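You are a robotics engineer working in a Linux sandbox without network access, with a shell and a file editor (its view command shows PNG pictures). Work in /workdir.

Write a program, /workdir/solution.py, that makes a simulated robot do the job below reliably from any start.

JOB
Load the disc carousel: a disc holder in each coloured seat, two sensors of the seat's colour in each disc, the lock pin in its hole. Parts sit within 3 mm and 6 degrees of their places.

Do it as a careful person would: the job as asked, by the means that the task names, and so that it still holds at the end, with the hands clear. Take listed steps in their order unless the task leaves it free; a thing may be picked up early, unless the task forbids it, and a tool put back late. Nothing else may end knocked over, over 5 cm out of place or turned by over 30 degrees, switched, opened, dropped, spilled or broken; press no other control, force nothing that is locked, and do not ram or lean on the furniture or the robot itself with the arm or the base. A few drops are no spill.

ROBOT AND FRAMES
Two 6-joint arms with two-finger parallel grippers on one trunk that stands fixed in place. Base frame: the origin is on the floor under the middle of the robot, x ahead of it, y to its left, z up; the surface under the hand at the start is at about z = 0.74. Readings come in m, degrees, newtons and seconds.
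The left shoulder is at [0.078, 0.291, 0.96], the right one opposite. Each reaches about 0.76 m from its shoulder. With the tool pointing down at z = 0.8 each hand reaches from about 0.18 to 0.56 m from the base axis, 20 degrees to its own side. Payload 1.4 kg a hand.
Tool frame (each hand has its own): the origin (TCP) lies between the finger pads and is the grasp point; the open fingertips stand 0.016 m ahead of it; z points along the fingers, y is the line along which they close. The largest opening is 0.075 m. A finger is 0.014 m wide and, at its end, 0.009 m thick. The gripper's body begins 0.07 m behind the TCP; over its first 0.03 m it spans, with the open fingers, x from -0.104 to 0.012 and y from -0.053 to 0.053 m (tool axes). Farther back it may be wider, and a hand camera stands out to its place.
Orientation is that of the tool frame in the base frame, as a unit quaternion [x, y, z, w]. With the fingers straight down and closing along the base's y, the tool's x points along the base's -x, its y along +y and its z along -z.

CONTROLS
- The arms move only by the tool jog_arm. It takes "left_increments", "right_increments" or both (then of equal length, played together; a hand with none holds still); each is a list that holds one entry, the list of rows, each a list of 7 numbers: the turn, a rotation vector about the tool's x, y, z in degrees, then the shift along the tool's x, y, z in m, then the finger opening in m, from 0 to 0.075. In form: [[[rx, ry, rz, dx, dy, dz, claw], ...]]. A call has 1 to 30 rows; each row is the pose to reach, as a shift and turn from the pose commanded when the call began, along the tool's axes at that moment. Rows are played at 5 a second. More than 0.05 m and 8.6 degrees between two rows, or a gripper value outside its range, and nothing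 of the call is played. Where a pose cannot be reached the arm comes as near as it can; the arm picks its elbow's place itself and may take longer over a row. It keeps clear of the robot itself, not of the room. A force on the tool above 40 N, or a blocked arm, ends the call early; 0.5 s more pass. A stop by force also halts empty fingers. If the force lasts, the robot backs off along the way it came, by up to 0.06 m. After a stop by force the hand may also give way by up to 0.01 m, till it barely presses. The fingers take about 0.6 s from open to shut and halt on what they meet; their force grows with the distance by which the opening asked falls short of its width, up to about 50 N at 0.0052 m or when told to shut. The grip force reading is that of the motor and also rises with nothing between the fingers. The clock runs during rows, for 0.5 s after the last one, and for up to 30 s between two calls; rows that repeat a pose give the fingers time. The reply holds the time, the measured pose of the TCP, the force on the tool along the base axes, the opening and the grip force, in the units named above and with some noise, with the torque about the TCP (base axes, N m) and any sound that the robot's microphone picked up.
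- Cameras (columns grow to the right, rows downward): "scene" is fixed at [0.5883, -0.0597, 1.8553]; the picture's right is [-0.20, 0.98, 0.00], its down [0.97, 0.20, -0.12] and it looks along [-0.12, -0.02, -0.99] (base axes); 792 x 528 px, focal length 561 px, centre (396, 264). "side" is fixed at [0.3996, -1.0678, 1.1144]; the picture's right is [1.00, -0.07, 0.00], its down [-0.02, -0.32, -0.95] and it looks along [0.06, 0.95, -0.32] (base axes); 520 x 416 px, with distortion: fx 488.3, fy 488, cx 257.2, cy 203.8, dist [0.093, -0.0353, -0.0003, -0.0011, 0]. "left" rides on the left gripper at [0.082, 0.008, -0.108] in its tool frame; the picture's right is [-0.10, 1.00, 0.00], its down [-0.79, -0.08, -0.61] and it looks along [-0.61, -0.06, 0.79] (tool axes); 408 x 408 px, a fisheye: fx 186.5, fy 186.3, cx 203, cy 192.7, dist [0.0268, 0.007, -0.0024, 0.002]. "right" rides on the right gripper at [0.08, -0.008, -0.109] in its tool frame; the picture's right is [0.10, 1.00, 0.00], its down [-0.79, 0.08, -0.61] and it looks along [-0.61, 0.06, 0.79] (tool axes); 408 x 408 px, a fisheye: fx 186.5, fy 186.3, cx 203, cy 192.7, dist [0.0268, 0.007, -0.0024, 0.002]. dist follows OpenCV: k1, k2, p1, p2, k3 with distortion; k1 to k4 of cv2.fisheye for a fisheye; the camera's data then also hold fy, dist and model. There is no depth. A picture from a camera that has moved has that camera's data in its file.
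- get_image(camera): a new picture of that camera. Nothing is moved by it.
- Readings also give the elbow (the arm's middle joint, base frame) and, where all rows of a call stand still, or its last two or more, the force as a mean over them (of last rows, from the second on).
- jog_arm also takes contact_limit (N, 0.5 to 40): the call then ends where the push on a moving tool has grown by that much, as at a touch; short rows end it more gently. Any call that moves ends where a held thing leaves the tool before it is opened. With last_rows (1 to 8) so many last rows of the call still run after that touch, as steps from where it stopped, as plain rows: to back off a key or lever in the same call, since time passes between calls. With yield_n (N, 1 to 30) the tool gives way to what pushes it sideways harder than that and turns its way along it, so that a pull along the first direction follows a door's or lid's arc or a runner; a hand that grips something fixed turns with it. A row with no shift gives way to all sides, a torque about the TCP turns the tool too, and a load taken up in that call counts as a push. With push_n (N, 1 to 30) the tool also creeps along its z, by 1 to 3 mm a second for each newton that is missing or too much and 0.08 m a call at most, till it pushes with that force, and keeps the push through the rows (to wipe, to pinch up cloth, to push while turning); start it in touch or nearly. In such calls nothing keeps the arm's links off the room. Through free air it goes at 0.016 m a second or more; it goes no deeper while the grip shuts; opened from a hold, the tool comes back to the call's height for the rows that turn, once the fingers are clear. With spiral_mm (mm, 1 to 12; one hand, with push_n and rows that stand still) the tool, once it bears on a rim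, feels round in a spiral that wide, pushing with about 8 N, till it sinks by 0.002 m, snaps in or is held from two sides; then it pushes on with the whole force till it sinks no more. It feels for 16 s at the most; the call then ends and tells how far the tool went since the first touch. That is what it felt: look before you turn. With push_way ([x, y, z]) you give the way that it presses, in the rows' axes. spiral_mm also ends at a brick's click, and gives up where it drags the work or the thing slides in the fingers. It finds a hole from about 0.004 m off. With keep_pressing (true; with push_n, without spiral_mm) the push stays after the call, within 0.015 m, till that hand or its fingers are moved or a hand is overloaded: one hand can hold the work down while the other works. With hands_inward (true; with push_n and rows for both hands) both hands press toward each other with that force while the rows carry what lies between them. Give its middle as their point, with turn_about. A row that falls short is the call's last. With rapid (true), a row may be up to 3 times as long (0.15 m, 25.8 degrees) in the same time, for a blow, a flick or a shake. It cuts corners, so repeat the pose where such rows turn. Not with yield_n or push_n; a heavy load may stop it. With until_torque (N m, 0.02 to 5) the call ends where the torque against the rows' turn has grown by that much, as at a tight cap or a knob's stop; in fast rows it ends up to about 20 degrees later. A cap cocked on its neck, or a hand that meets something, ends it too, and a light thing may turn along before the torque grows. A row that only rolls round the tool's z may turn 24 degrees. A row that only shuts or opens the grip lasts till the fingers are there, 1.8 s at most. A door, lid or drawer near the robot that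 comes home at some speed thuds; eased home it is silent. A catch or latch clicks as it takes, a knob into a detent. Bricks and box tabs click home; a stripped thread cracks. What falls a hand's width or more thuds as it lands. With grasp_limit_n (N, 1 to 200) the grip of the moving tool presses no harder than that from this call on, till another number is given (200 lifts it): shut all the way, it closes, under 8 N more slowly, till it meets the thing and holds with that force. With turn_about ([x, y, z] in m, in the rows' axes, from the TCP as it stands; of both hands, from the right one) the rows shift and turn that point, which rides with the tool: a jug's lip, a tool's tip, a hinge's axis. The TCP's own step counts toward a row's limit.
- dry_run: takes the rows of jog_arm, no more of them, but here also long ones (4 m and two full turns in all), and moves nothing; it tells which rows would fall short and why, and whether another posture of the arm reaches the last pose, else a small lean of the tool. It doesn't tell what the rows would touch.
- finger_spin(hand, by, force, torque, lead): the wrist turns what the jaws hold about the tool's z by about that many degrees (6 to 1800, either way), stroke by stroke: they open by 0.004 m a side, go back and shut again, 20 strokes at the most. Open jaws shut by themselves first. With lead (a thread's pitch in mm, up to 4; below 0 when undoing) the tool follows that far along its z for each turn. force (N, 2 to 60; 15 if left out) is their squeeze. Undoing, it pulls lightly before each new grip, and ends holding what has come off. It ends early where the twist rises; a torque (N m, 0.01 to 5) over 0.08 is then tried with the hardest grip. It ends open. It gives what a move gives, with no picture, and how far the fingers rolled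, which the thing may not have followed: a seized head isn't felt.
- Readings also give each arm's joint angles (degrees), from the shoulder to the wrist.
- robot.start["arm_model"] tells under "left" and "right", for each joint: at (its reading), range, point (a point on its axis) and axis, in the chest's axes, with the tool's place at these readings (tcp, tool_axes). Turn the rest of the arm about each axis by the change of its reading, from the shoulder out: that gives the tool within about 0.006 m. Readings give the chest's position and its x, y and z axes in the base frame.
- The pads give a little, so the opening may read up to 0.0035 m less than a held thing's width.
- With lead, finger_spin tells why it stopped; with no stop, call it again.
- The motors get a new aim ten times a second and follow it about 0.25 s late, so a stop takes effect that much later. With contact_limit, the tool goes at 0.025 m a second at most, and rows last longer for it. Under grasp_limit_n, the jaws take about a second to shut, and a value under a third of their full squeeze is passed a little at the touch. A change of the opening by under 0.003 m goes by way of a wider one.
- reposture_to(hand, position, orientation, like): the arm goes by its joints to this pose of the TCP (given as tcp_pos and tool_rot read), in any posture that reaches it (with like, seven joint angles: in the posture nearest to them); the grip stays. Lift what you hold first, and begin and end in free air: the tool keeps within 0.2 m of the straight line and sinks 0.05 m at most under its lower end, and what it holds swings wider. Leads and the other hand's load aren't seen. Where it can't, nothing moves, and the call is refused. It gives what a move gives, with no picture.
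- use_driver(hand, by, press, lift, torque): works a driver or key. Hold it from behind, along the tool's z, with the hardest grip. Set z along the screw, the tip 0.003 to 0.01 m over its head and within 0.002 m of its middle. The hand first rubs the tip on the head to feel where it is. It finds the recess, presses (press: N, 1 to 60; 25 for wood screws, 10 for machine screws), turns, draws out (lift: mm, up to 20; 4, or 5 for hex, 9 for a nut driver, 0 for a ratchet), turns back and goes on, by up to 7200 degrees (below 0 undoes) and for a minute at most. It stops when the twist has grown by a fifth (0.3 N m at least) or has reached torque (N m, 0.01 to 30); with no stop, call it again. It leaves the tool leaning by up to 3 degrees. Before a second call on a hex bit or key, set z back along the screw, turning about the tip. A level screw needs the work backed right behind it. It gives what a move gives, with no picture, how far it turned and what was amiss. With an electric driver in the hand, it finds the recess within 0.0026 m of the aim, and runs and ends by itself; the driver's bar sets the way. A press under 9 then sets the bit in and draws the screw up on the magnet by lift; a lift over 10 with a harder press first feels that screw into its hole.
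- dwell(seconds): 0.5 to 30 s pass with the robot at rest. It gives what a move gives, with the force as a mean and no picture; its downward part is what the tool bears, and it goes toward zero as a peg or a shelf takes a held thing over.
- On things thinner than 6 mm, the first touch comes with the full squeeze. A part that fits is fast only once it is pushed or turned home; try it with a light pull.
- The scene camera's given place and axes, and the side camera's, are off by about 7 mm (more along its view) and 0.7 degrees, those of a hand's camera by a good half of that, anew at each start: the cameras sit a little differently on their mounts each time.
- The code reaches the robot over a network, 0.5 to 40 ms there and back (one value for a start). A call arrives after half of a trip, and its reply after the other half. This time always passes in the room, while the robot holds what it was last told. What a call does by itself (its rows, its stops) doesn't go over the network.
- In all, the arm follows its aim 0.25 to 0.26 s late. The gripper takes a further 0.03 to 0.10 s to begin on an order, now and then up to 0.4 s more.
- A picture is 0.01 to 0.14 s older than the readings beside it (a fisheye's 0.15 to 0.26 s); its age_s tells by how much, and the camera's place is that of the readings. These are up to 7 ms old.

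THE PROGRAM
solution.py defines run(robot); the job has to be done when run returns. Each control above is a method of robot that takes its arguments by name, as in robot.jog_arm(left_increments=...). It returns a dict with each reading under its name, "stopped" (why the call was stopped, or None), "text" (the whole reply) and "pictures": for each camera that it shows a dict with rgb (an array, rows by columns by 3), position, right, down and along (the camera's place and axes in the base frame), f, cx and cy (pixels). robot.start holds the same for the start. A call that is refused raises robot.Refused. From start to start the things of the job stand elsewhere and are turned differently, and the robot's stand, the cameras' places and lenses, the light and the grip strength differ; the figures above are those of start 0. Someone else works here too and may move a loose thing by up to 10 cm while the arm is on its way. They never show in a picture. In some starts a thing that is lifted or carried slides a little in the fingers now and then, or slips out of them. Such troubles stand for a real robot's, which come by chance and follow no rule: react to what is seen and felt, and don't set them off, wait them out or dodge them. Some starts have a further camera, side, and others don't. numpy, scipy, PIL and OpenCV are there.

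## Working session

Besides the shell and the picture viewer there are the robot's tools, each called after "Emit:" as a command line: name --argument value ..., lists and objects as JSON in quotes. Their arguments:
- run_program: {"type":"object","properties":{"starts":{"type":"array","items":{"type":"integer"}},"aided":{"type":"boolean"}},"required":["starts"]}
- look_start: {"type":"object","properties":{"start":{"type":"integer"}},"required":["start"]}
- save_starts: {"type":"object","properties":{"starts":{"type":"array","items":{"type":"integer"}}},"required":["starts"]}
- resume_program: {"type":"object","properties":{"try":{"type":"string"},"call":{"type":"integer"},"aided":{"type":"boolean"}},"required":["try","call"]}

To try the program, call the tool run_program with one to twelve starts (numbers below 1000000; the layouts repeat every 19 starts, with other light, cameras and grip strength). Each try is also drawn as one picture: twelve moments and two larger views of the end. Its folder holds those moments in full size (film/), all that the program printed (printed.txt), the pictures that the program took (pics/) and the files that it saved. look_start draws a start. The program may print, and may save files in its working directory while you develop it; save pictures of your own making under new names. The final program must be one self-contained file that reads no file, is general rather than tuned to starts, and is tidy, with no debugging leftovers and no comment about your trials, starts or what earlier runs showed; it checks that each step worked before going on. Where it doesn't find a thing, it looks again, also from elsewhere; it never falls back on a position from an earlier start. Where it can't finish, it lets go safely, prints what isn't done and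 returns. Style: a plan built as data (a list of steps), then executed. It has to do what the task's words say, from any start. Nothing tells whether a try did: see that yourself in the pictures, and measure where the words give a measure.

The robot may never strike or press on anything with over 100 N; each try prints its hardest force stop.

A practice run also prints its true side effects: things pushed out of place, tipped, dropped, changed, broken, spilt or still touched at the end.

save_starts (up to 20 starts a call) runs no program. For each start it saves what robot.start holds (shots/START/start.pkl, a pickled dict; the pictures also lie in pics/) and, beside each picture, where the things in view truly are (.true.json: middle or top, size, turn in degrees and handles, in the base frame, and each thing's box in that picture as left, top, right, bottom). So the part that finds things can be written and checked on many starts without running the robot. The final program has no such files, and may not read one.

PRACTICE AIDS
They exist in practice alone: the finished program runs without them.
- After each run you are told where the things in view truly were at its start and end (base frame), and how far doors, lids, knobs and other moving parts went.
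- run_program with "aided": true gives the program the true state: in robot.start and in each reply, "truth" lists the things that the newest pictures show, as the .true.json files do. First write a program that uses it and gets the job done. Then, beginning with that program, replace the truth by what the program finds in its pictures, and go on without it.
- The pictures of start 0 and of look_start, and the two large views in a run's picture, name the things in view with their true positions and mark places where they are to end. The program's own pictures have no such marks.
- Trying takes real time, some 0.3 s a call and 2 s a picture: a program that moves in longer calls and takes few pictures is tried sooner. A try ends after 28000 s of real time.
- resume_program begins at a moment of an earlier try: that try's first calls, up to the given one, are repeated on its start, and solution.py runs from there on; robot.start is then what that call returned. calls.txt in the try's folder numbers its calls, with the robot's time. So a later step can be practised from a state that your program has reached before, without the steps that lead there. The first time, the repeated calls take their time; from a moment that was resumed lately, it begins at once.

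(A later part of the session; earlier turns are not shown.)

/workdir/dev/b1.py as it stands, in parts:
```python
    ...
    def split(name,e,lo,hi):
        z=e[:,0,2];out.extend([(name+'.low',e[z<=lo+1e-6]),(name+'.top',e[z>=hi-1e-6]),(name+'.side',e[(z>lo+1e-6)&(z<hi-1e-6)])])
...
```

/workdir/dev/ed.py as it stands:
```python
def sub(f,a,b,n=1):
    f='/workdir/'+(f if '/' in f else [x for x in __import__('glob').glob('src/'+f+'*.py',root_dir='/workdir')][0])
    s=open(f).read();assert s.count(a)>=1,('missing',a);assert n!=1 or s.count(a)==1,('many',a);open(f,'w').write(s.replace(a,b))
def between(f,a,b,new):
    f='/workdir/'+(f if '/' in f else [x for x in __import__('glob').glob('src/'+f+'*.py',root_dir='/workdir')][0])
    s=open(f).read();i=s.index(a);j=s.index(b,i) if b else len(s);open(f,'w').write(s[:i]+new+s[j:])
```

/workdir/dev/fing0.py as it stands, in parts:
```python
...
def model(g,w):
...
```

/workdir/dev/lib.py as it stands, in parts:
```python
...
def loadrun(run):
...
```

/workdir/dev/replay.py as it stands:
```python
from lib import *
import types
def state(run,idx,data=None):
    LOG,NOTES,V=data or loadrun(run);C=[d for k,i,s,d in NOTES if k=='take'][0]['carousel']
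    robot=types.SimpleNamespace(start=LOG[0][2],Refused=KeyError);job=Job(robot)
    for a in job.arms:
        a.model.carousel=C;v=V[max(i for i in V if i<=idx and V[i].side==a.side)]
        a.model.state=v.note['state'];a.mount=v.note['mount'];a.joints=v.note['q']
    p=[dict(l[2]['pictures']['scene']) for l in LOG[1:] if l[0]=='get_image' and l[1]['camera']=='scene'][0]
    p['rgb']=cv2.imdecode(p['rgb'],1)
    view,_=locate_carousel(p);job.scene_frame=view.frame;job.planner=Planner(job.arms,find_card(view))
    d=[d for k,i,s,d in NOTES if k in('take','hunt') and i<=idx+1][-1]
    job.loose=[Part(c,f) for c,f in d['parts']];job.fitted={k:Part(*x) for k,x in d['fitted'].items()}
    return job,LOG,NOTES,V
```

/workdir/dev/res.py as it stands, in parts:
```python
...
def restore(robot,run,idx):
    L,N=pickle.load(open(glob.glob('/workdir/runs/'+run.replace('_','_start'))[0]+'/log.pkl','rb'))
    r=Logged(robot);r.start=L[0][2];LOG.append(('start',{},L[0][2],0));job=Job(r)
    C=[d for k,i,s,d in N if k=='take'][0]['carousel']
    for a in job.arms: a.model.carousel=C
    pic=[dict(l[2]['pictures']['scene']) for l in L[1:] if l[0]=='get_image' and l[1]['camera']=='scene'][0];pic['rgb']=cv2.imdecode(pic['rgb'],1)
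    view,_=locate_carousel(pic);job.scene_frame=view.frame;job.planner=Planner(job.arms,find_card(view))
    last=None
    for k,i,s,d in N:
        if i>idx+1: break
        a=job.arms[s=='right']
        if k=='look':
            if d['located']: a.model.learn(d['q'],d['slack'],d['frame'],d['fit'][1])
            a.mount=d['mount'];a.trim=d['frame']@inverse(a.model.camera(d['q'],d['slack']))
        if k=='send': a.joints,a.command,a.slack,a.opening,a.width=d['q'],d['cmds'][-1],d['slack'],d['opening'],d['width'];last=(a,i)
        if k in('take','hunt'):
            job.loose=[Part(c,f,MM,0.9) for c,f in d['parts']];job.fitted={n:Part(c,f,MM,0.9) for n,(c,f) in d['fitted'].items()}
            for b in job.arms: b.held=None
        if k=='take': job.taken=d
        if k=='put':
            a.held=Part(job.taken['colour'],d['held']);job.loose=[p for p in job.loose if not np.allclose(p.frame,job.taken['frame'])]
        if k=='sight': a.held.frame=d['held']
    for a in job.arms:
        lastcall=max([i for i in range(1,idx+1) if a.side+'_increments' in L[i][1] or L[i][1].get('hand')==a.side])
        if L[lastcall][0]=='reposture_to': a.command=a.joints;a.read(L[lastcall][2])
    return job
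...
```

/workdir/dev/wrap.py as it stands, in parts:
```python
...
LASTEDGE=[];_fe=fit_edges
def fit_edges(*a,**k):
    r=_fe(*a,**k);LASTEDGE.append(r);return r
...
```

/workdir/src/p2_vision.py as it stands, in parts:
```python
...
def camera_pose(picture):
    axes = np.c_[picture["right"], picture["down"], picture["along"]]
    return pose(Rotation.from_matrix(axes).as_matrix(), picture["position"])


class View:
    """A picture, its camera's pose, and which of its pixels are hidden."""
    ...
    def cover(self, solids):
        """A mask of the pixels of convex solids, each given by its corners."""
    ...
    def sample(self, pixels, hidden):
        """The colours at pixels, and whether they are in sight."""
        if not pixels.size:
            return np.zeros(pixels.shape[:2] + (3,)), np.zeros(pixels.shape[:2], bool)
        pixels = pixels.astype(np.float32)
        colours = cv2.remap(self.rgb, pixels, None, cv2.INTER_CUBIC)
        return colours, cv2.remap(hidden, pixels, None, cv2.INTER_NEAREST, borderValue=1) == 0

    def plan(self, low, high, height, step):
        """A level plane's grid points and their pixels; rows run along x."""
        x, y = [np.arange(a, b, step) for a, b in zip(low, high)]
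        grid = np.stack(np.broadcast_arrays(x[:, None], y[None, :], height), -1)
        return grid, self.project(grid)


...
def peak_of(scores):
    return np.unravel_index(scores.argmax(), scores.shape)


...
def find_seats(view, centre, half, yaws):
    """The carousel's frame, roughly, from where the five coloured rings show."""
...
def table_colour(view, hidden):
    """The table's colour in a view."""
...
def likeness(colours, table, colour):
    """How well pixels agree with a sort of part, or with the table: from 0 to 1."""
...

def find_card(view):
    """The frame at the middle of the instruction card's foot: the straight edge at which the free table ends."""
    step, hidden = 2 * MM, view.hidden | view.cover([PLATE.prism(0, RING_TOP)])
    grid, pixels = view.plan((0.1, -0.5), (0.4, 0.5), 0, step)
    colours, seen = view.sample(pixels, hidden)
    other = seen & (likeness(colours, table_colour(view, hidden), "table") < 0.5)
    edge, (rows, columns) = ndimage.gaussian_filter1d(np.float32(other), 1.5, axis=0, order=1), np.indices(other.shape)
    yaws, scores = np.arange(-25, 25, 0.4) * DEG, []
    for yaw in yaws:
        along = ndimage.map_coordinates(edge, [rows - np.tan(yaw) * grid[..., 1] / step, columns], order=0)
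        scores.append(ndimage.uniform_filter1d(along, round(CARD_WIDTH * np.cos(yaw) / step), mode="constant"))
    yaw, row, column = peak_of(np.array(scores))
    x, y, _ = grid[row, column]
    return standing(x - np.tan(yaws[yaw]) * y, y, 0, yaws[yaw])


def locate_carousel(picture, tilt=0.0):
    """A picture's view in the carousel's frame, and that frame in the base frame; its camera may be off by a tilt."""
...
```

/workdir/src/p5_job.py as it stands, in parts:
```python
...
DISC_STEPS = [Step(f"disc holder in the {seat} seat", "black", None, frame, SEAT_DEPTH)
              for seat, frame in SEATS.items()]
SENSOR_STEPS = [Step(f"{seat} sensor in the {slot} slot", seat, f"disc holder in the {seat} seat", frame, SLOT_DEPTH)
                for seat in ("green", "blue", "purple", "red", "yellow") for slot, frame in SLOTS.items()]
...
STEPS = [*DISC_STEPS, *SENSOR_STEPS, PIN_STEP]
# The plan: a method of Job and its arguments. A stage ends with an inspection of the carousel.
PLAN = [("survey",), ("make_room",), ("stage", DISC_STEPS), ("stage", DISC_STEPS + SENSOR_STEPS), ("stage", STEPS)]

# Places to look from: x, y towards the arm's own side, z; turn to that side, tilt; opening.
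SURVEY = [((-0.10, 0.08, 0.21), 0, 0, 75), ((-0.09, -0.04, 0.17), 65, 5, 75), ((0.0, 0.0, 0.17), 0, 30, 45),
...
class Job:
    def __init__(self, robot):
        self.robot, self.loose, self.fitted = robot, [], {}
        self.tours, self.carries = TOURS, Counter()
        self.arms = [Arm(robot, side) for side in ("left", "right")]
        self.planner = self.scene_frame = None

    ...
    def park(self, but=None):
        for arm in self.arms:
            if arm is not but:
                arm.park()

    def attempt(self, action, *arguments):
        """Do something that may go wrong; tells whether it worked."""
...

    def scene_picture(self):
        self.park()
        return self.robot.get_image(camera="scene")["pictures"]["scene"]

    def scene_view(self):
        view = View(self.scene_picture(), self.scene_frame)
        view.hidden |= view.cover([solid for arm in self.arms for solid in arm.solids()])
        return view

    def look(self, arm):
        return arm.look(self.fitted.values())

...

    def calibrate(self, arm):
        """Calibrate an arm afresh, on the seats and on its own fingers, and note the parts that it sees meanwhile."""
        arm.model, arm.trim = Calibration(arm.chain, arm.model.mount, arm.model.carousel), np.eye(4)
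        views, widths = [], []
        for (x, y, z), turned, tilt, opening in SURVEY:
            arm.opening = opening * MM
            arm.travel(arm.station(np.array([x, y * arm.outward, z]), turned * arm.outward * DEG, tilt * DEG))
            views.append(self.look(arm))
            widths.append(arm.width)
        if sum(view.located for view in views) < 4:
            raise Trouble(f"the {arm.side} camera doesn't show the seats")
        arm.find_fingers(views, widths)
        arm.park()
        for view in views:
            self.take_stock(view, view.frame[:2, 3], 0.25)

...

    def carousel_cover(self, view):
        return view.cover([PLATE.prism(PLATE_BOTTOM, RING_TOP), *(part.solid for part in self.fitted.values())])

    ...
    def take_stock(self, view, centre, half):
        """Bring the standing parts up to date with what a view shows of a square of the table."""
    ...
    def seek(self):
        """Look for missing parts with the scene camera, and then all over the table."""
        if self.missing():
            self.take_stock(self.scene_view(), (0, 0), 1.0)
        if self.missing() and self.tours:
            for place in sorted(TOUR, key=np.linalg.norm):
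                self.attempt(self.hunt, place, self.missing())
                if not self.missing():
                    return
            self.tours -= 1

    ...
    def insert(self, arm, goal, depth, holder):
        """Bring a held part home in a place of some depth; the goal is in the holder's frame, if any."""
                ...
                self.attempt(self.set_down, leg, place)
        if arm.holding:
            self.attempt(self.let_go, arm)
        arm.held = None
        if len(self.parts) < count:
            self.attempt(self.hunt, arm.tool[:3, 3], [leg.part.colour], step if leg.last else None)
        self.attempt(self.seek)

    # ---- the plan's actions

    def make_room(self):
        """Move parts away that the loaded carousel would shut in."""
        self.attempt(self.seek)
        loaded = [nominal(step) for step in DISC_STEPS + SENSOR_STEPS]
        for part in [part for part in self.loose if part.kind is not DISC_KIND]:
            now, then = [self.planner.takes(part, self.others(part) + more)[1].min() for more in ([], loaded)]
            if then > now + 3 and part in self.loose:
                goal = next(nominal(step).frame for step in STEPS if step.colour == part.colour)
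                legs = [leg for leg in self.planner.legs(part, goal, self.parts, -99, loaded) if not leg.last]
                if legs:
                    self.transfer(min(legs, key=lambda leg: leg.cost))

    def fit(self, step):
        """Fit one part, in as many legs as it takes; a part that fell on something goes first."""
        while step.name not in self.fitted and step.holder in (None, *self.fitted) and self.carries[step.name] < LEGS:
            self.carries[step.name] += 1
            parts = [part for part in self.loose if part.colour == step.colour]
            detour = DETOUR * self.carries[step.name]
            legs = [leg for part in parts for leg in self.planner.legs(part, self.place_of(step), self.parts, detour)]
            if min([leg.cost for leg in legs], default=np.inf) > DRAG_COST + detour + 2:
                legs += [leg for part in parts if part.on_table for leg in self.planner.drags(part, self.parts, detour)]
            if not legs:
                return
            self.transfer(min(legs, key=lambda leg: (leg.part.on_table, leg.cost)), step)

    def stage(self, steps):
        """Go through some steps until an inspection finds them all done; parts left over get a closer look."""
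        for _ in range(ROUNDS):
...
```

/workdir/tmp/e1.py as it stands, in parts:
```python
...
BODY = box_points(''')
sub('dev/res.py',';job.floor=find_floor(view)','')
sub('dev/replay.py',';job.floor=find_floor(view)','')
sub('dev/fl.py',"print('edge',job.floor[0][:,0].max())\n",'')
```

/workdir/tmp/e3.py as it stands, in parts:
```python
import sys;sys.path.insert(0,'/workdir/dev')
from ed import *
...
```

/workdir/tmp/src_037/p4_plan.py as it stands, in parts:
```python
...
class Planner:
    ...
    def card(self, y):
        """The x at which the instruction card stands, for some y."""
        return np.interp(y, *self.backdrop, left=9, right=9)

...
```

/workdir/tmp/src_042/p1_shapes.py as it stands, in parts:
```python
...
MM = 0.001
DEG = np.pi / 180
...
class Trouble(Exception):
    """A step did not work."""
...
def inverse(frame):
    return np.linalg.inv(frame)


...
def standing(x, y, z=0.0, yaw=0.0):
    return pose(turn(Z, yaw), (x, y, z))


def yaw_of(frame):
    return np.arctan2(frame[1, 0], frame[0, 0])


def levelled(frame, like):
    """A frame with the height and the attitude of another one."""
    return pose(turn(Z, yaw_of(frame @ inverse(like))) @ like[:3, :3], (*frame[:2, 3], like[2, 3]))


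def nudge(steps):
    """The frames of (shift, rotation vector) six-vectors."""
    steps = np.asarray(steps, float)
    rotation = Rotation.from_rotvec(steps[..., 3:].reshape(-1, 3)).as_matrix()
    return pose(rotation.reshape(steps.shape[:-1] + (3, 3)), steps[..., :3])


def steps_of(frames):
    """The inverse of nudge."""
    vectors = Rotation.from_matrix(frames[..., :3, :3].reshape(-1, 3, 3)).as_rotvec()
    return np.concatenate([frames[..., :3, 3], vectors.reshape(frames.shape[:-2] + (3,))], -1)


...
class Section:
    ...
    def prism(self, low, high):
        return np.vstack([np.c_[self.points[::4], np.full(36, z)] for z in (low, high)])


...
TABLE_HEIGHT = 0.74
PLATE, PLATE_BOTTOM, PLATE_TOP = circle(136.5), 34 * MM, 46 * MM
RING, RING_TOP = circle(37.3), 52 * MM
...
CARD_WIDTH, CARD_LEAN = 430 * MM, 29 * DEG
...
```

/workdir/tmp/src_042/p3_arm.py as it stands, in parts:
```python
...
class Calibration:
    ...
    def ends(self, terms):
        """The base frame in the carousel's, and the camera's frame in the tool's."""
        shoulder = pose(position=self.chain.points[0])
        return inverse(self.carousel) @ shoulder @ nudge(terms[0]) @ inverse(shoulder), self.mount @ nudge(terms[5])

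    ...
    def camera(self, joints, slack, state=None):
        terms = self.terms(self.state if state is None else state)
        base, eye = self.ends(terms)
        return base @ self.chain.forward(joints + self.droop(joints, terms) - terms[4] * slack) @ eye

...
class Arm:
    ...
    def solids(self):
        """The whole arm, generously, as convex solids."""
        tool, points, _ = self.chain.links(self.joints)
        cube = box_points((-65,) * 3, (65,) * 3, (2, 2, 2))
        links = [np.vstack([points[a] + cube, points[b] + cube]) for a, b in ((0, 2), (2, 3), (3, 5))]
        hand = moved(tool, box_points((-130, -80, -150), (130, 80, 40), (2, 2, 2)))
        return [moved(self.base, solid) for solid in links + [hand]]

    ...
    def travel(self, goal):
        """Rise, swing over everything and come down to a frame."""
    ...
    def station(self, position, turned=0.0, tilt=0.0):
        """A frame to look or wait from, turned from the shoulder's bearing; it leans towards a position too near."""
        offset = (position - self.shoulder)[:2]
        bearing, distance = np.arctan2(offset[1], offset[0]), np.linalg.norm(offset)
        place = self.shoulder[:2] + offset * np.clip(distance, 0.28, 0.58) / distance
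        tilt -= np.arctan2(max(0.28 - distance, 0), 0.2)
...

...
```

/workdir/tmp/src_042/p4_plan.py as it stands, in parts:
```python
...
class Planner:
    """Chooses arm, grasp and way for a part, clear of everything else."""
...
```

```bash
cd /workdir; diff -r src tmp/src_042; cat > dev/hc2.py <<'E'
from lib import *
def card_from(views):
    step=2*MM;others,seens=0,0
    for view in views:
        hidden=view.hidden|view.cover([PLATE.prism(0,RING_TOP)])
        grid,pixels=view.plan((0.1,-0.5),(0.4,0.5),0,step)
        colours,seen=view.sample(pixels,hidden)
        others=others+seen*(likeness(colours,table_colour(view,hidden),"table")<0.5);seens=seens+seen
    other=others/np.maximum(seens,1)
    edge,(rows,columns)=ndimage.gaussian_filter1d(np.float32(other),1.5,axis=0,order=1),np.indices(other.shape)
    yaws,scores=np.arange(-25,25,0.4)*DEG,[]
    for yaw in yaws:
        along=ndimage.map_coordinates(edge,[rows-np.tan(yaw)*grid[...,1]/step,columns],order=0)
        scores.append(ndimage.uniform_filter1d(along,round(CARD_WIDTH*np.cos(yaw)/step),mode="constant"))
    yaw,row,column=peak_of(np.array(scores));x,y,_=grid[row,column]
    return standing(x-np.tan(yaws[yaw])*y,y,0,yaws[yaw])
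for run in sorted(glob.glob('/workdir/runs/04[23]_start*')):
    LOG,NOTES,V=loadrun('runs/'+run.split('/')[-1])
    p=[dict(l[2]['pictures']['scene']) for l in LOG[1:] if l[0]=='get_image' and l[1]['camera']=='scene'][0]
    p['rgb']=cv2.imdecode(p['rgb'],1);view,C=locate_carousel(p);card=find_card(view);out=[run[-7:]]
    vs=[V[i] for i in sorted(V)[:12]]
    for sel in (vs,vs[6:],[vs[2]],[vs[8]]):
        d=steps_of(inverse(card)@card_from(sel));out.append(f'| {d[0]*1000:4.0f} {d[1]*1000:4.0f} {d[5]/DEG:5.1f}')
    print(*out)
E
OMP_NUM_THREADS=1 python3 dev/hc2.py
```

```text
diff -r src/p2_vision.py tmp/src_042/p2_vision.py
503,504c503,504
< def locate_carousel(picture, tilt=0.0):
<     """A picture's view in the carousel's frame, and that frame in the base frame; its camera may be off by a tilt."""
---
> def locate_carousel(picture):
>     """The scene camera's view in the carousel's frame, and that frame in the base frame."""
510c510
<     fit = fit_edges([sight], np.array([6 * MM, 6 * MM, tilt / 4, tilt, tilt, 3 * DEG]), (4, 3, 2, 2))
---
>     fit = fit_edges([sight], np.array([6 * MM, 6 * MM, 0, 0, 0, 3 * DEG]), (4, 3, 2, 2))
512c512,514
<     return (view, levelled(table @ rough @ nudge(fit.steps), table)) if fit.matched > 120 else None
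---
>     return (view, table @ rough @ nudge(fit.steps)) if fit.matched > 120 else None
> 
> 
tart100 |    3   -0   0.4 |    3    4   0.4 |    4   -2   0.0 |    4    2   0.0
tart101 |   -2    2   0.0 |   -2    6   0.0 |   -2   -4  -0.4 |   -0  -32   0.4
tart102 |    2   -2   0.4 |    2    6   0.4 |    2  -53   0.0 |    2    2   0.4
tart104 |    1    4  -0.4 |    0    8   0.0 |    3  -22   0.4 |    1  -26   0.4
tart105 |    4    2   0.0 |    4    8   0.4 |    4   -0  -0.4 |    4    8   0.4
tart106 |    4   -4   0.4 |    2    2   0.4 |    4   -2  -0.0 |    2   -0   0.4
tart107 |    3   -2   0.4 |    3    2   0.4 |    4   -4  -0.0 |    5    2   0.4
tart108 |    2    2   0.8 |    1    6   0.8 |    2  -14  -0.0 |    1    4   0.8
tart109 |   -0    6   0.0 |   -2   10   0.0 |    1    0  -0.4 |   -1    6   0.4
start97 |    2    0   0.0 |    2    2   0.4 |    2    0  -0.4 |    2    0   0.4
start98 |    5   -7   0.4 |    5    1   0.4 |    6   -6   0.0 |    7   -8   0.4
start99 |   -3    6  -0.8 |   -3   10  -0.8 |   -1    6  -0.8 |   -2    2  -0.0
tart110 |    0    2  -0.0 |    0    6  -0.0 |    2  -38  -0.4 |    0    4  -0.0
tart112 |    2    2  -0.0 |    2    4   0.4 |    4  -58  -0.4 |    2    4   0.4
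tart113 |    2   -2   0.0 |    3    2   0.4 |    2   -4   0.0 |    3   -2   0.4
tart114 |    0   -4  -0.0 |   -0    2   0.4 |    0  -12  -0.0 |   -0   -4   0.4
tart115 |    4   -5  -0.0 |    4    2  -0.0 |    4   -2  -0.8 |    6   -3   0.4
tart116 |    0    2   0.4 |    0    4   0.8 |    0    2   0.0 |    0    2   0.8
tart117 |    6  -10  -0.0 |    7   -4   0.4 |    7   -8  -0.4 |    8   -6  -0.0
tart118 |   -3    2  -0.8 |   -2    6  -0.0 |   -1    2  -0.8 |   -2    2  -0.0
tart119 |    4   -6   0.0 |    4   -2   0.0 |    5   -6  -0.8 |    5   -6   0.4
tart120 |   -0    6   0.0 |   -1    8   0.4 |    2   -2  -0.4 |    2  -32   0.4
tart121 |   -6   -1   0.0 |   -6    7   0.0 |   -4  -32  -0.4 |   -6    1   0.4
tart122 |    0    0  -0.0 |    0    6  -0.0 |    4  -78  -0.4 |    0    2  -0.0
```

```bash
cd /workdir; cat > tmp/e4.py <<'E'
import sys;sys.path.insert(0,'/workdir/dev')
from ed import *
between('p2','def find_card(view):','    edge, (rows, columns) =','''def find_card(views):
    """The frame at the middle of the instruction card's foot: the straight edge at which the free table ends."""
    step, others, sightings = 2 * MM, 0, 0
    for view in views:
        hidden = view.hidden | view.cover([PLATE.prism(0, RING_TOP)])
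        grid, pixels = view.plan((0.1, -0.5), (0.4, 0.5), 0, step)
        colours, seen = view.sample(pixels, hidden)
        others = others + seen * (likeness(colours, table_colour(view, hidden), "table") < 0.5)
        sightings = sightings + seen
    other = others / np.maximum(sightings, 1)
''')
sub('p2','ndimage.gaussian_filter1d(np.float32(other), 1.5, axis=0, order=1)','ndimage.gaussian_filter1d(other, 1.5, axis=0, order=1)')
between('p2','def locate_carousel(picture',None,'''def locate_carousel(picture, tilt):
    """The carousel's frame in the base frame, and the camera's in the carousel's; the camera may be off by a tilt."""
    table = standing(0, 0, TABLE_HEIGHT)
    view = View(picture, inverse(table) @ camera_pose(picture))
    rough = find_seats(view, (0.42, 0.0), (0.36, 0.5), np.arange(-180, 180, 3) * DEG)
    relative = inverse(view.frame) @ rough
    sight = (view, view.hidden, lambda steps: relative @ nudge(steps), seat_edges)
    fit = fit_edges([sight], np.array([6 * MM, 6 * MM, tilt / 4, tilt, tilt, 3 * DEG]), (4, 3, 2, 2))
    if fit.matched < 120:
        raise Trouble("a look doesn't show the carousel")
    return levelled(table @ rough @ nudge(fit.steps), table), inverse(relative @ nudge(fit.steps))
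''')
between('p5','    def scene_picture(self):','    def look(self, arm):','''    def picture(self, camera):
        return self.robot.get_image(camera=camera)["pictures"][camera]

''')
sub('p5','''    def calibrate(self, arm):
        """Calibrate an arm afresh, on the seats and on its own fingers, and note the parts that it sees meanwhile."""
''','''    def overlook(self, arm):
        """Look for the carousel with an arm's camera from over the table, or else with the scene camera."""
        self.park(but=arm)
        if arm:
            arm.travel(arm.station(OVERLOOK))
            carousel, _ = locate_carousel(self.picture(arm.side), 4 * DEG)
        else:
            carousel, self.scene_frame = locate_carousel(self.picture("scene"), 0.0)
        for each in self.arms:
            each.model.carousel = carousel

    def calibrate(self, arm):
        """Calibrate an arm afresh, on the seats and on its own fingers, and note the parts that it sees meanwhile."""
        self.park(but=arm)
''')
between('p5','''        for view in views:
            self.take_stock(view, view.frame[:2, 3], 0.25)''','    def carousel_cover(self, view):','''        self.surveyed += views
        for view in views:
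            self.take_stock(view, view.frame[:2, 3], 0.25)

''')
sub('p5','self.take_stock(self.scene_view(), (0, 0), 1.0)','self.scan()')
sub('p5','''    # ---- the plan's actions
''','''    # ---- the plan's actions

    def find_carousel(self):
        """Find the carousel: with the scene camera, and failing that with either hand's."""
        if not any(self.attempt(self.overlook, arm) for arm in (None, None, *self.arms)):
            raise Trouble("the carousel isn't in sight")

    def scan(self):
        """Take stock of the whole table with the scene camera, if that sees the carousel."""
        if self.scene_frame is not None:
            self.park()
            view = View(self.picture("scene"), self.scene_frame)
            view.hidden |= view.cover([solid for arm in self.arms for solid in arm.solids()])
            self.take_stock(view, (0, 0), 1.0)

    def survey(self):
        """Calibrate both arms on the carousel; their views also show the parts and the instruction card."""
        for arm in self.arms:
            if not any(self.attempt(self.calibrate, arm) for _ in range(3)):
                raise Trouble(f"the {arm.side} arm can't be calibrated")
        self.planner = Planner(self.arms, find_card(self.surveyed))
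''')
sub('p5','self.robot, self.loose, self.fitted = robot, [], {}','self.robot, self.loose, self.fitted, self.surveyed = robot, [], {}, []')
sub('p5','''PLAN = [("survey",), ("make_room",), ("stage", DISC_STEPS), ("stage", DISC_STEPS + SENSOR_STEPS), ("stage", STEPS)]
''','''PLAN = [("find_carousel",),
        ("scan",),
        ("survey",),
        ("make_room",),
        ("stage", DISC_STEPS),
        ("stage", DISC_STEPS + SENSOR_STEPS),
        ("stage", STEPS)]
''')
sub('p5','''# Places to look from: x, y''','''# Where a hand looks for the carousel from: ahead of the robot, over the table.
OVERLOOK = np.array([0.3, 0.0, 0.22])
# Places to look from: x, y''')
sub('dev/replay.py','view,_=locate_carousel(p);job.scene_frame=view.frame;job.planner=Planner(job.arms,find_card(view))','job.scene_frame=locate_carousel(p,0)[1];job.planner=Planner(job.arms,find_card([V[i] for i in sorted(V)[:12]]))')
sub('dev/res.py','view,_=locate_carousel(pic);job.scene_frame=view.frame;job.planner=Planner(job.arms,find_card(view))','job.scene_frame=locate_carousel(pic,0)[1];job.planner=Planner(job.arms,find_card([View(pic,job.scene_frame)]))')
E
python3 tmp/e4.py; grep -n "scene_view\|scene_picture\|locate_carousel\|find_card" src/* dev/wrap.py dev/inject.py; sed -n 104,192p src/p5_job.py
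cat > dev/noscene.py <<'E'
_lc=locate_carousel
def locate_carousel(picture,tilt):
    if not tilt or (NOLEFT and not SKIPPED):
        if tilt: SKIPPED.append(1)
        raise Trouble('forced miss')
    r=_lc(picture,tilt);print('carousel by hand',r[0][:3,3],round(yaw_of(r[0])/DEG,1),LASTEDGE[-1].matched);return r
SKIPPED=[];_run2=run
def run(robot):
    global NOLEFT
    NOLEFT=int(robot.start['pictures']['left']['rgb'].sum())%2
    _run2(robot)
E
sh dev/build.sh dev/wrap.py dev/noscene.py; python3 dev/unused.py
```

```text
src/p2_vision.py:487:def find_card(views):
src/p2_vision.py:507:def locate_carousel(picture, tilt):
src/p5_job.py:174:            carousel, _ = locate_carousel(self.picture(arm.side), 4 * DEG)
src/p5_job.py:176:            carousel, self.scene_frame = locate_carousel(self.picture("scene"), 0.0)
src/p5_job.py:573:        self.planner = Planner(self.arms, find_card(self.surveyed))
        return np.average(self.places, 0, self.chances(best) * self.odds)

    def missed(self, aim):
        """A try came to rest on the rim at this place."""
        level = np.exp(-((aim[2] + 0.3 * MM - self.places[:, 2]) / MM) ** 2)
        self.odds = self.odds * (1 - self.chances(aim)) * (0.03 + level)


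class Job:
    def __init__(self, robot):
        self.robot, self.loose, self.fitted, self.surveyed = robot, [], {}, []
        self.tours, self.carries = TOURS, Counter()
        self.arms = [Arm(robot, side) for side in ("left", "right")]
        self.planner = self.scene_frame = None

    @property
    def parts(self):
        return self.loose + list(self.fitted.values())

    def others(self, part):
        return [other for other in self.parts if other is not part]

    def missing(self):
        known = Counter(part.colour for part in self.parts)
        return [colour for colour, sort in SORTS.items() if known[colour] < sort.count]

    def place_of(self, step):
        return self.fitted[step.holder].frame @ step.frame if step.holder else step.frame

    def park(self, but=None):
        for arm in self.arms:
            if arm is not but:
                arm.park()

    def attempt(self, action, *arguments):
        """Do something that may go wrong; tells whether it worked."""
        try:
            action(*arguments)
        except (Trouble, self.robot.Refused, ValueError, cv2.error) as trouble:
            print(trouble)
            return False
        return True

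    # ---- looking

    def picture(self, camera):
        return self.robot.get_image(camera=camera)["pictures"][camera]

    def look(self, arm):
        return arm.look(self.fitted.values())

    def looks_at(self, place, beyond=0.0):
        """Views of a place from above, from three sides. From beyond it, the fingers hide less of its surroundings."""
        arm = min(self.arms, key=lambda arm: np.linalg.norm((arm.shoulder - place)[:2]))
        ahead = unit((place - arm.shoulder) * (1, 1, 0))
        self.park(but=arm)
        for side in (0, 1, -1):
            for back in (0, 0.04, 0.08, 0.12):
                position = place * (1, 1, 0) + (beyond - back) * ahead + 0.07 * side * np.cross(ahead, Z) + 0.165 * Z
                tool = arm.station(position, 45 * DEG * side)
                if self.planner.clearance(arm, tool, WIDEST, self.parts) > 5 * MM:
                    arm.travel(tool)
                    yield self.look(arm)
                    break

    def overlook(self, arm):
        """Look for the carousel with an arm's camera from over the table, or else with the scene camera."""
        self.park(but=arm)
        if arm:
            arm.travel(arm.station(OVERLOOK))
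            carousel, _ = locate_carousel(self.picture(arm.side), 4 * DEG)
        else:
            carousel, self.scene_frame = locate_carousel(self.picture("scene"), 0.0)
        for each in self.arms:
            each.model.carousel = carousel

    def calibrate(self, arm):
        """Calibrate an arm afresh, on the seats and on its own fingers, and note the parts that it sees meanwhile."""
        self.park(but=arm)
        arm.model, arm.trim = Calibration(arm.chain, arm.model.mount, arm.model.carousel), np.eye(4)
        views, widths = [], []
        for (x, y, z), turned, tilt, opening in SURVEY:
            arm.opening = opening * MM
            arm.travel(arm.station(np.array([x, y * arm.outward, z]), turned * arm.outward * DEG, tilt * DEG))
            views.append(self.look(arm))
            widths.append(arm.width)
        if sum(view.located for view in views) < 4:
            raise Trouble(f"the {arm.side} camera doesn't show the seats")
        arm.find_fingers(views, widths)
unused [('sys', 2186), ('__getattr__', 2194)]
run {'NOLEFT'}
long [(2197, 174), (2210, 162), (2217, 213), (2218, 187), (2229, 159), (2232, 122), (2239, 157), (2242, 147), (2245, 121), (2253, 161), (2254, 165), (2257, 323), (2258, 295), (2262, 323), (2263, 171), (2271, 222), (2274, 224), (2278, 131), (2288, 123), (2289, 234), (2292, 122), (2305, 152)]
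```

Emit:
run_program --starts '[123,125,126,149]'

```text
start 123: the program ran to its end; ended at 3118 s after 1703 calls; force stops 0; side effects: none; picture: runs/044_start123/film.png
truly, at the start (base frame, m): disc holder middle [0.339, 0.335, 0.75], turned 68.0 degrees; green-top sensor middle [0.391, -0.141, 0.758], turned -159.0 degrees; green-top sensor middle [0.594, -0.467, 0.758], turned 99.0 degrees; disc holder middle [0.49, 0.147, 0.75], turned -38.0 degrees; blue-top sensor middle [0.452, -0.522, 0.758], turned -179.0 degrees; blue-top sensor middle [0.648, -0.415, 0.758], turned -110.0 degrees; disc holder middle [0.584, 0.227, 0.75], turned 75.0 degrees; purple-top sensor middle [0.636, -0.28, 0.758], turned -145.0 degrees; purple-top sensor middle [0.323, -0.19, 0.758], turned 170.0 degrees; disc holder middle [0.476, 0.324, 0.75], turned -126.0 degrees; red-top sensor middle [0.695, -0.262, 0.758], turned 72.0 degrees; red-top sensor middle [0.331, -0.077, 0.758], turned -31.0 degrees; disc holder middle [0.609, 0.134, 0.75], turned 178.0 degrees; yellow-top sensor middle [0.59, -0.14, 0.758], turned -91.0 degrees; yellow-top sensor middle [0.32, -0.337, 0.758], turned 39.0 degrees; lock pin middle [0.328, -0.452, 0.763], turned -70.0 degrees
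truly, at the end (base frame, m): disc holder middle [0.407, 0.034, 0.796], turned -126.0 degrees; green-top sensor middle [0.394, -0.081, 0.815], turned -55.0 degrees; green-top sensor middle [0.415, -0.066, 0.815], turned 125.0 degrees; disc holder middle [0.406, -0.073, 0.796], turned -55.0 degrees; blue-top sensor middle [0.504, -0.095, 0.815], turned -163.0 degrees; blue-top sensor middle [0.511, -0.12, 0.815], turned 19.0 degrees; disc holder middle [0.57, -0.02, 0.796], turned 91.0 degrees; purple-top sensor middle [0.585, -0.019, 0.815], turned 92.0 degrees; purple-top sensor middle [0.558, -0.019, 0.815], turned 92.0 degrees; disc holder middle [0.508, 0.067, 0.796], turned 163.0 degrees; red-top sensor middle [0.512, 0.081, 0.815], turned 163.0 degrees; red-top sensor middle [0.505, 0.056, 0.815], turned -18.0 degrees; disc holder middle [0.507, -0.105, 0.796], turned 17.0 degrees; yellow-top sensor middle [0.382, -0.106, 0.75], turned -98.0 degrees; yellow-top sensor middle [0.416, 0.028, 0.815], turned 54.0 degrees; lock pin middle [0.364, -0.02, 0.785], turned -9.0 degrees
forced miss
forced miss
carousel by hand [ 0.4799 -0.0404  0.74  ] -1.2 420
the part stands otherwise than planned
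the right arm was stopped: stopped in row 26 (right hand): the held thing left the tool; the commanded pose is now the measured one
Not done: yellow sensor in the outer slot
real 2808 in calls 2439 calls 1704

start 125: the program ran to its end; ended at 1289 s after 841 calls; force stops 0; side effects: none; picture: runs/044_start125/film.png
truly, at the start (base frame, m): disc holder middle [0.372, 0.187, 0.75], turned 11.0 degrees; green-top sensor middle [0.595, -0.021, 0.758], turned 53.0 degrees; green-top sensor middle [0.585, -0.34, 0.758], turned 119.0 degrees; disc holder middle [0.308, 0.35, 0.75], turned 2.0 degrees; blue-top sensor middle [0.276, 0.014, 0.758], turned -27.0 degrees; blue-top sensor middle [0.294, -0.088, 0.758], turned 144.0 degrees; disc holder middle [0.528, 0.384, 0.75], turned 111.0 degrees; purple-top sensor middle [0.522, -0.094, 0.758], turned 175.0 degrees; purple-top sensor middle [0.582, -0.165, 0.758], turned 169.0 degrees; disc holder middle [0.54, 0.179, 0.75], turned 81.0 degrees; red-top sensor middle [0.282, -0.211, 0.758], turned 89.0 degrees; red-top sensor middle [0.481, -0.15, 0.758], turned 6.0 degrees; disc holder middle [0.414, 0.301, 0.75], turned -108.0 degrees; yellow-top sensor middle [0.527, -0.143, 0.758], turned 1.0 degrees; yellow-top sensor middle [0.377, -0.44, 0.758], turned -60.0 degrees; lock pin middle [0.513, -0.261, 0.763], turned -113.0 degrees
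truly, at the end (base frame, m): disc holder middle [0.457, -0.056, 0.796], turned 18.0 degrees; green-top sensor middle [0.344, -0.032, 0.815], turned -54.0 degrees; green-top sensor middle [0.365, -0.015, 0.815], turned 126.0 degrees; disc holder middle [0.519, 0.03, 0.796], turned 90.0 degrees; blue-top sensor middle [0.462, -0.069, 0.815], turned 19.0 degrees; blue-top sensor middle [0.454, -0.045, 0.815], turned 17.0 degrees; disc holder middle [0.356, -0.023, 0.796], turned -54.0 degrees; purple-top sensor middle [0.535, 0.029, 0.815], turned -90.0 degrees; purple-top sensor middle [0.509, 0.03, 0.815], turned 89.0 degrees; disc holder middle [0.356, 0.083, 0.796], turned -125.0 degrees; red-top sensor middle [0.455, 0.104, 0.815], turned 162.0 degrees; red-top sensor middle [0.462, 0.129, 0.815], turned -17.0 degrees; disc holder middle [0.457, 0.115, 0.796], turned 163.0 degrees; yellow-top sensor middle [0.344, 0.092, 0.815], turned -125.0 degrees; yellow-top sensor middle [0.366, 0.077, 0.815], turned 55.0 degrees; lock pin middle [0.314, 0.03, 0.785], turned 96.0 degrees
forced miss
forced miss
forced miss
carousel by hand [0.4246 0.0252 0.74  ] -1.6 469
The carousel is loaded and locked.
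real 1128 in calls 1036 calls 842

start 126: the program ran to its end; ended at 1447 s after 943 calls; force stops 0; side effects: none; picture: runs/044_start126/film.png
truly, at the start (base frame, m): disc holder middle [0.37, 0.165, 0.75], turned 27.0 degrees; green-top sensor middle [0.566, -0.392, 0.758], turned -25.0 degrees; green-top sensor middle [0.343, -0.348, 0.758], turned -90.0 degrees; disc holder middle [0.432, 0.288, 0.75], turned -117.0 degrees; blue-top sensor middle [0.604, -0.34, 0.758], turned -171.0 degrees; blue-top sensor middle [0.363, -0.464, 0.758], turned -138.0 degrees; disc holder middle [0.515, 0.185, 0.75], turned 74.0 degrees; purple-top sensor middle [0.633, -0.063, 0.758], turned -130.0 degrees; purple-top sensor middle [0.323, -0.275, 0.758], turned 25.0 degrees; disc holder middle [0.621, 0.323, 0.75], turned 159.0 degrees; red-top sensor middle [0.313, 0.02, 0.758], turned 171.0 degrees; red-top sensor middle [0.501, -0.186, 0.758], turned 47.0 degrees; disc holder middle [0.61, 0.112, 0.75], turned -88.0 degrees; yellow-top sensor middle [0.653, -0.251, 0.758], turned -122.0 degrees; yellow-top sensor middle [0.339, -0.156, 0.758], turned 61.0 degrees; lock pin middle [0.488, -0.474, 0.763], turned 96.0 degrees
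truly, at the end (base frame, m): disc holder middle [0.406, -0.073, 0.796], turned -54.0 degrees; green-top sensor middle [0.395, -0.082, 0.815], turned -54.0 degrees; green-top sensor middle [0.415, -0.067, 0.815], turned -54.0 degrees; disc holder middle [0.507, 0.066, 0.796], turned 162.0 degrees; blue-top sensor middle [0.512, -0.119, 0.815], turned 18.0 degrees; blue-top sensor middle [0.503, -0.094, 0.815], turned -162.0 degrees; disc holder middle [0.406, 0.033, 0.796], turned -126.0 degrees; purple-top sensor middle [0.558, -0.019, 0.815], turned 91.0 degrees; purple-top sensor middle [0.584, -0.019, 0.815], turned 90.0 degrees; disc holder middle [0.569, -0.019, 0.796], turned 90.0 degrees; red-top sensor middle [0.504, 0.055, 0.815], turned 162.0 degrees; red-top sensor middle [0.512, 0.08, 0.815], turned 163.0 degrees; disc holder middle [0.507, -0.105, 0.796], turned 18.0 degrees; yellow-top sensor middle [0.394, 0.042, 0.815], turned -127.0 degrees; yellow-top sensor middle [0.415, 0.027, 0.815], turned -125.0 degrees; lock pin middle [0.364, -0.02, 0.785], turned -145.0 degrees
forced miss
forced miss
carousel by hand [ 0.4661 -0.0254  0.74  ] -2.0 447
The carousel is loaded and locked.
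real 1269 in calls 1153 calls 944

start 149: the program ran to its end; ended at 1320 s after 892 calls; force stops 0; side effects: none; picture: runs/044_start149/film.png
truly, at the start (base frame, m): disc holder middle [0.277, 0.177, 0.75], turned -124.0 degrees; green-top sensor middle [0.198, -0.27, 0.758], turned -135.0 degrees; green-top sensor middle [0.395, -0.432, 0.758], turned -178.0 degrees; disc holder middle [0.392, 0.162, 0.75], turned 51.0 degrees; blue-top sensor middle [0.588, -0.354, 0.758], turned -150.0 degrees; blue-top sensor middle [0.372, -0.269, 0.758], turned 150.0 degrees; disc holder middle [0.208, 0.011, 0.75], turned 42.0 degrees; purple-top sensor middle [0.441, -0.5, 0.758], turned -145.0 degrees; purple-top sensor middle [0.508, -0.555, 0.758], turned -104.0 degrees; disc holder middle [0.44, 0.056, 0.75], turned 1.0 degrees; red-top sensor middle [0.188, -0.511, 0.758], turned 97.0 degrees; red-top sensor middle [0.284, -0.341, 0.758], turned 37.0 degrees; disc holder middle [0.288, 0.312, 0.75], turned -3.0 degrees; yellow-top sensor middle [0.171, -0.384, 0.758], turned 64.0 degrees; yellow-top sensor middle [0.434, -0.292, 0.758], turned 13.0 degrees; lock pin middle [0.276, -0.604, 0.763], turned 55.0 degrees
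truly, at the end (base frame, m): disc holder middle [0.256, -0.067, 0.796], turned -127.0 degrees; green-top sensor middle [0.244, -0.181, 0.815], turned -55.0 degrees; green-top sensor middle [0.265, -0.166, 0.815], turned 125.0 degrees; disc holder middle [0.358, -0.035, 0.796], turned 163.0 degrees; blue-top sensor middle [0.362, -0.221, 0.815], turned -162.0 degrees; blue-top sensor middle [0.355, -0.196, 0.815], turned -162.0 degrees; disc holder middle [0.357, -0.206, 0.796], turned 18.0 degrees; purple-top sensor middle [0.408, -0.12, 0.815], turned -90.0 degrees; purple-top sensor middle [0.434, -0.119, 0.815], turned -90.0 degrees; disc holder middle [0.42, -0.12, 0.796], turned 90.0 degrees; red-top sensor middle [0.354, -0.045, 0.815], turned 163.0 degrees; red-top sensor middle [0.362, -0.021, 0.815], turned 164.0 degrees; disc holder middle [0.256, -0.173, 0.796], turned -55.0 degrees; yellow-top sensor middle [0.245, -0.058, 0.815], turned -129.0 degrees; yellow-top sensor middle [0.265, -0.073, 0.815], turned 52.0 degrees; lock pin middle [0.214, -0.12, 0.785], turned -49.0 degrees
forced miss
forced miss
carousel by hand [ 0.3215 -0.1479  0.74  ] -0.2 444
the right arm was stopped: out of reach
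the right arm was stopped: out of reach
The carousel is loaded and locked.
real 1186 in calls 1071 calls 893
```

```bash
cd /workdir && ls && ls src dev && wc -l src/*.py && cat dev/build.sh
```

```text
dev
pics
runs
shots
solution.py
src
start0
tmp
dev:
a1.py
a2.py
a3.py
a4.py
a5.py
a6.py
b1.py
base1.py
build.sh
c1.py
c2.py
cal0.py
cal1.py
cal2.py
cam0.py
card.py
card2.py
col0.py
crop0.py
drops.py
e10.py
e11.py
e5.py
e6.py
e7.py
e8.py
e9.py
ed.py
em1.py
em2.py
exp2.py
exp3.py
f1.py
f2.py
f3.py
f4.py
fing0.py
fl.py
fl2.py
fl3.py
fl4.py
fr0.py
g1.py
g2.py
geo0.py
h0.py
h1.py
h2.py
h3.py
h4.py
hc.py
hc2.py
hist.py
hull.py
inject.py
k1.py
k2.py
k3.py
k4.py
k5.py
k6.py
k7.py
k8.py
k9.py
kin0.py
lay.py
lay0.py
lib.py
lz.py
m1.py
m2.py
noscene.py
path.py
path2.py
probe_finger.py
probe_rim.py
probe_self.py
probe_trunk.py
probe_trunk2.py
probe_trunk3.py
replay.py
res.py
rim.py
s1.py
s2.py
s3.py
s4.py
s5.py
s6.py
s7.py
s8.py
short.py
sil.py
so.py
st1.py
stuck.py
t0.py
t1.py
t10.py
t11.py
t12.py
t13.py
t14.py
t15.py
t16.py
t17.py
t18.py
t19.py
t2.py
t3.py
t4.py
t5.py
t6.py
t7.py
t8.py
t9.py
tr1.py
tr2.py
tr3.py
trunk.py
trunk2.py
trunk3.py
trunk4.py
u1.py
u2.py
unused.py
v.py
v2.py
v3.py
v4.py
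wide.py
wrap.py
z.py

src:
p1_shapes.py
p2_vision.py
p3_arm.py
p4_plan.py
p5_job.py
   322 src/p1_shapes.py
   517 src/p2_vision.py
   441 src/p3_arm.py
   274 src/p4_plan.py
   623 src/p5_job.py
  2177 total
#!/bin/sh
cd /workdir
python3 - "$@" <<'P'
import sys,glob
files=sorted(glob.glob('src/p[0-9]*.py'))+sys.argv[1:]
open('solution.py','w').write('\n\n\n'.join(open(f).read().strip('\n') for f in files)+'\n')
P
python3 -m py_compile solution.py && rm -rf __pycache__
```

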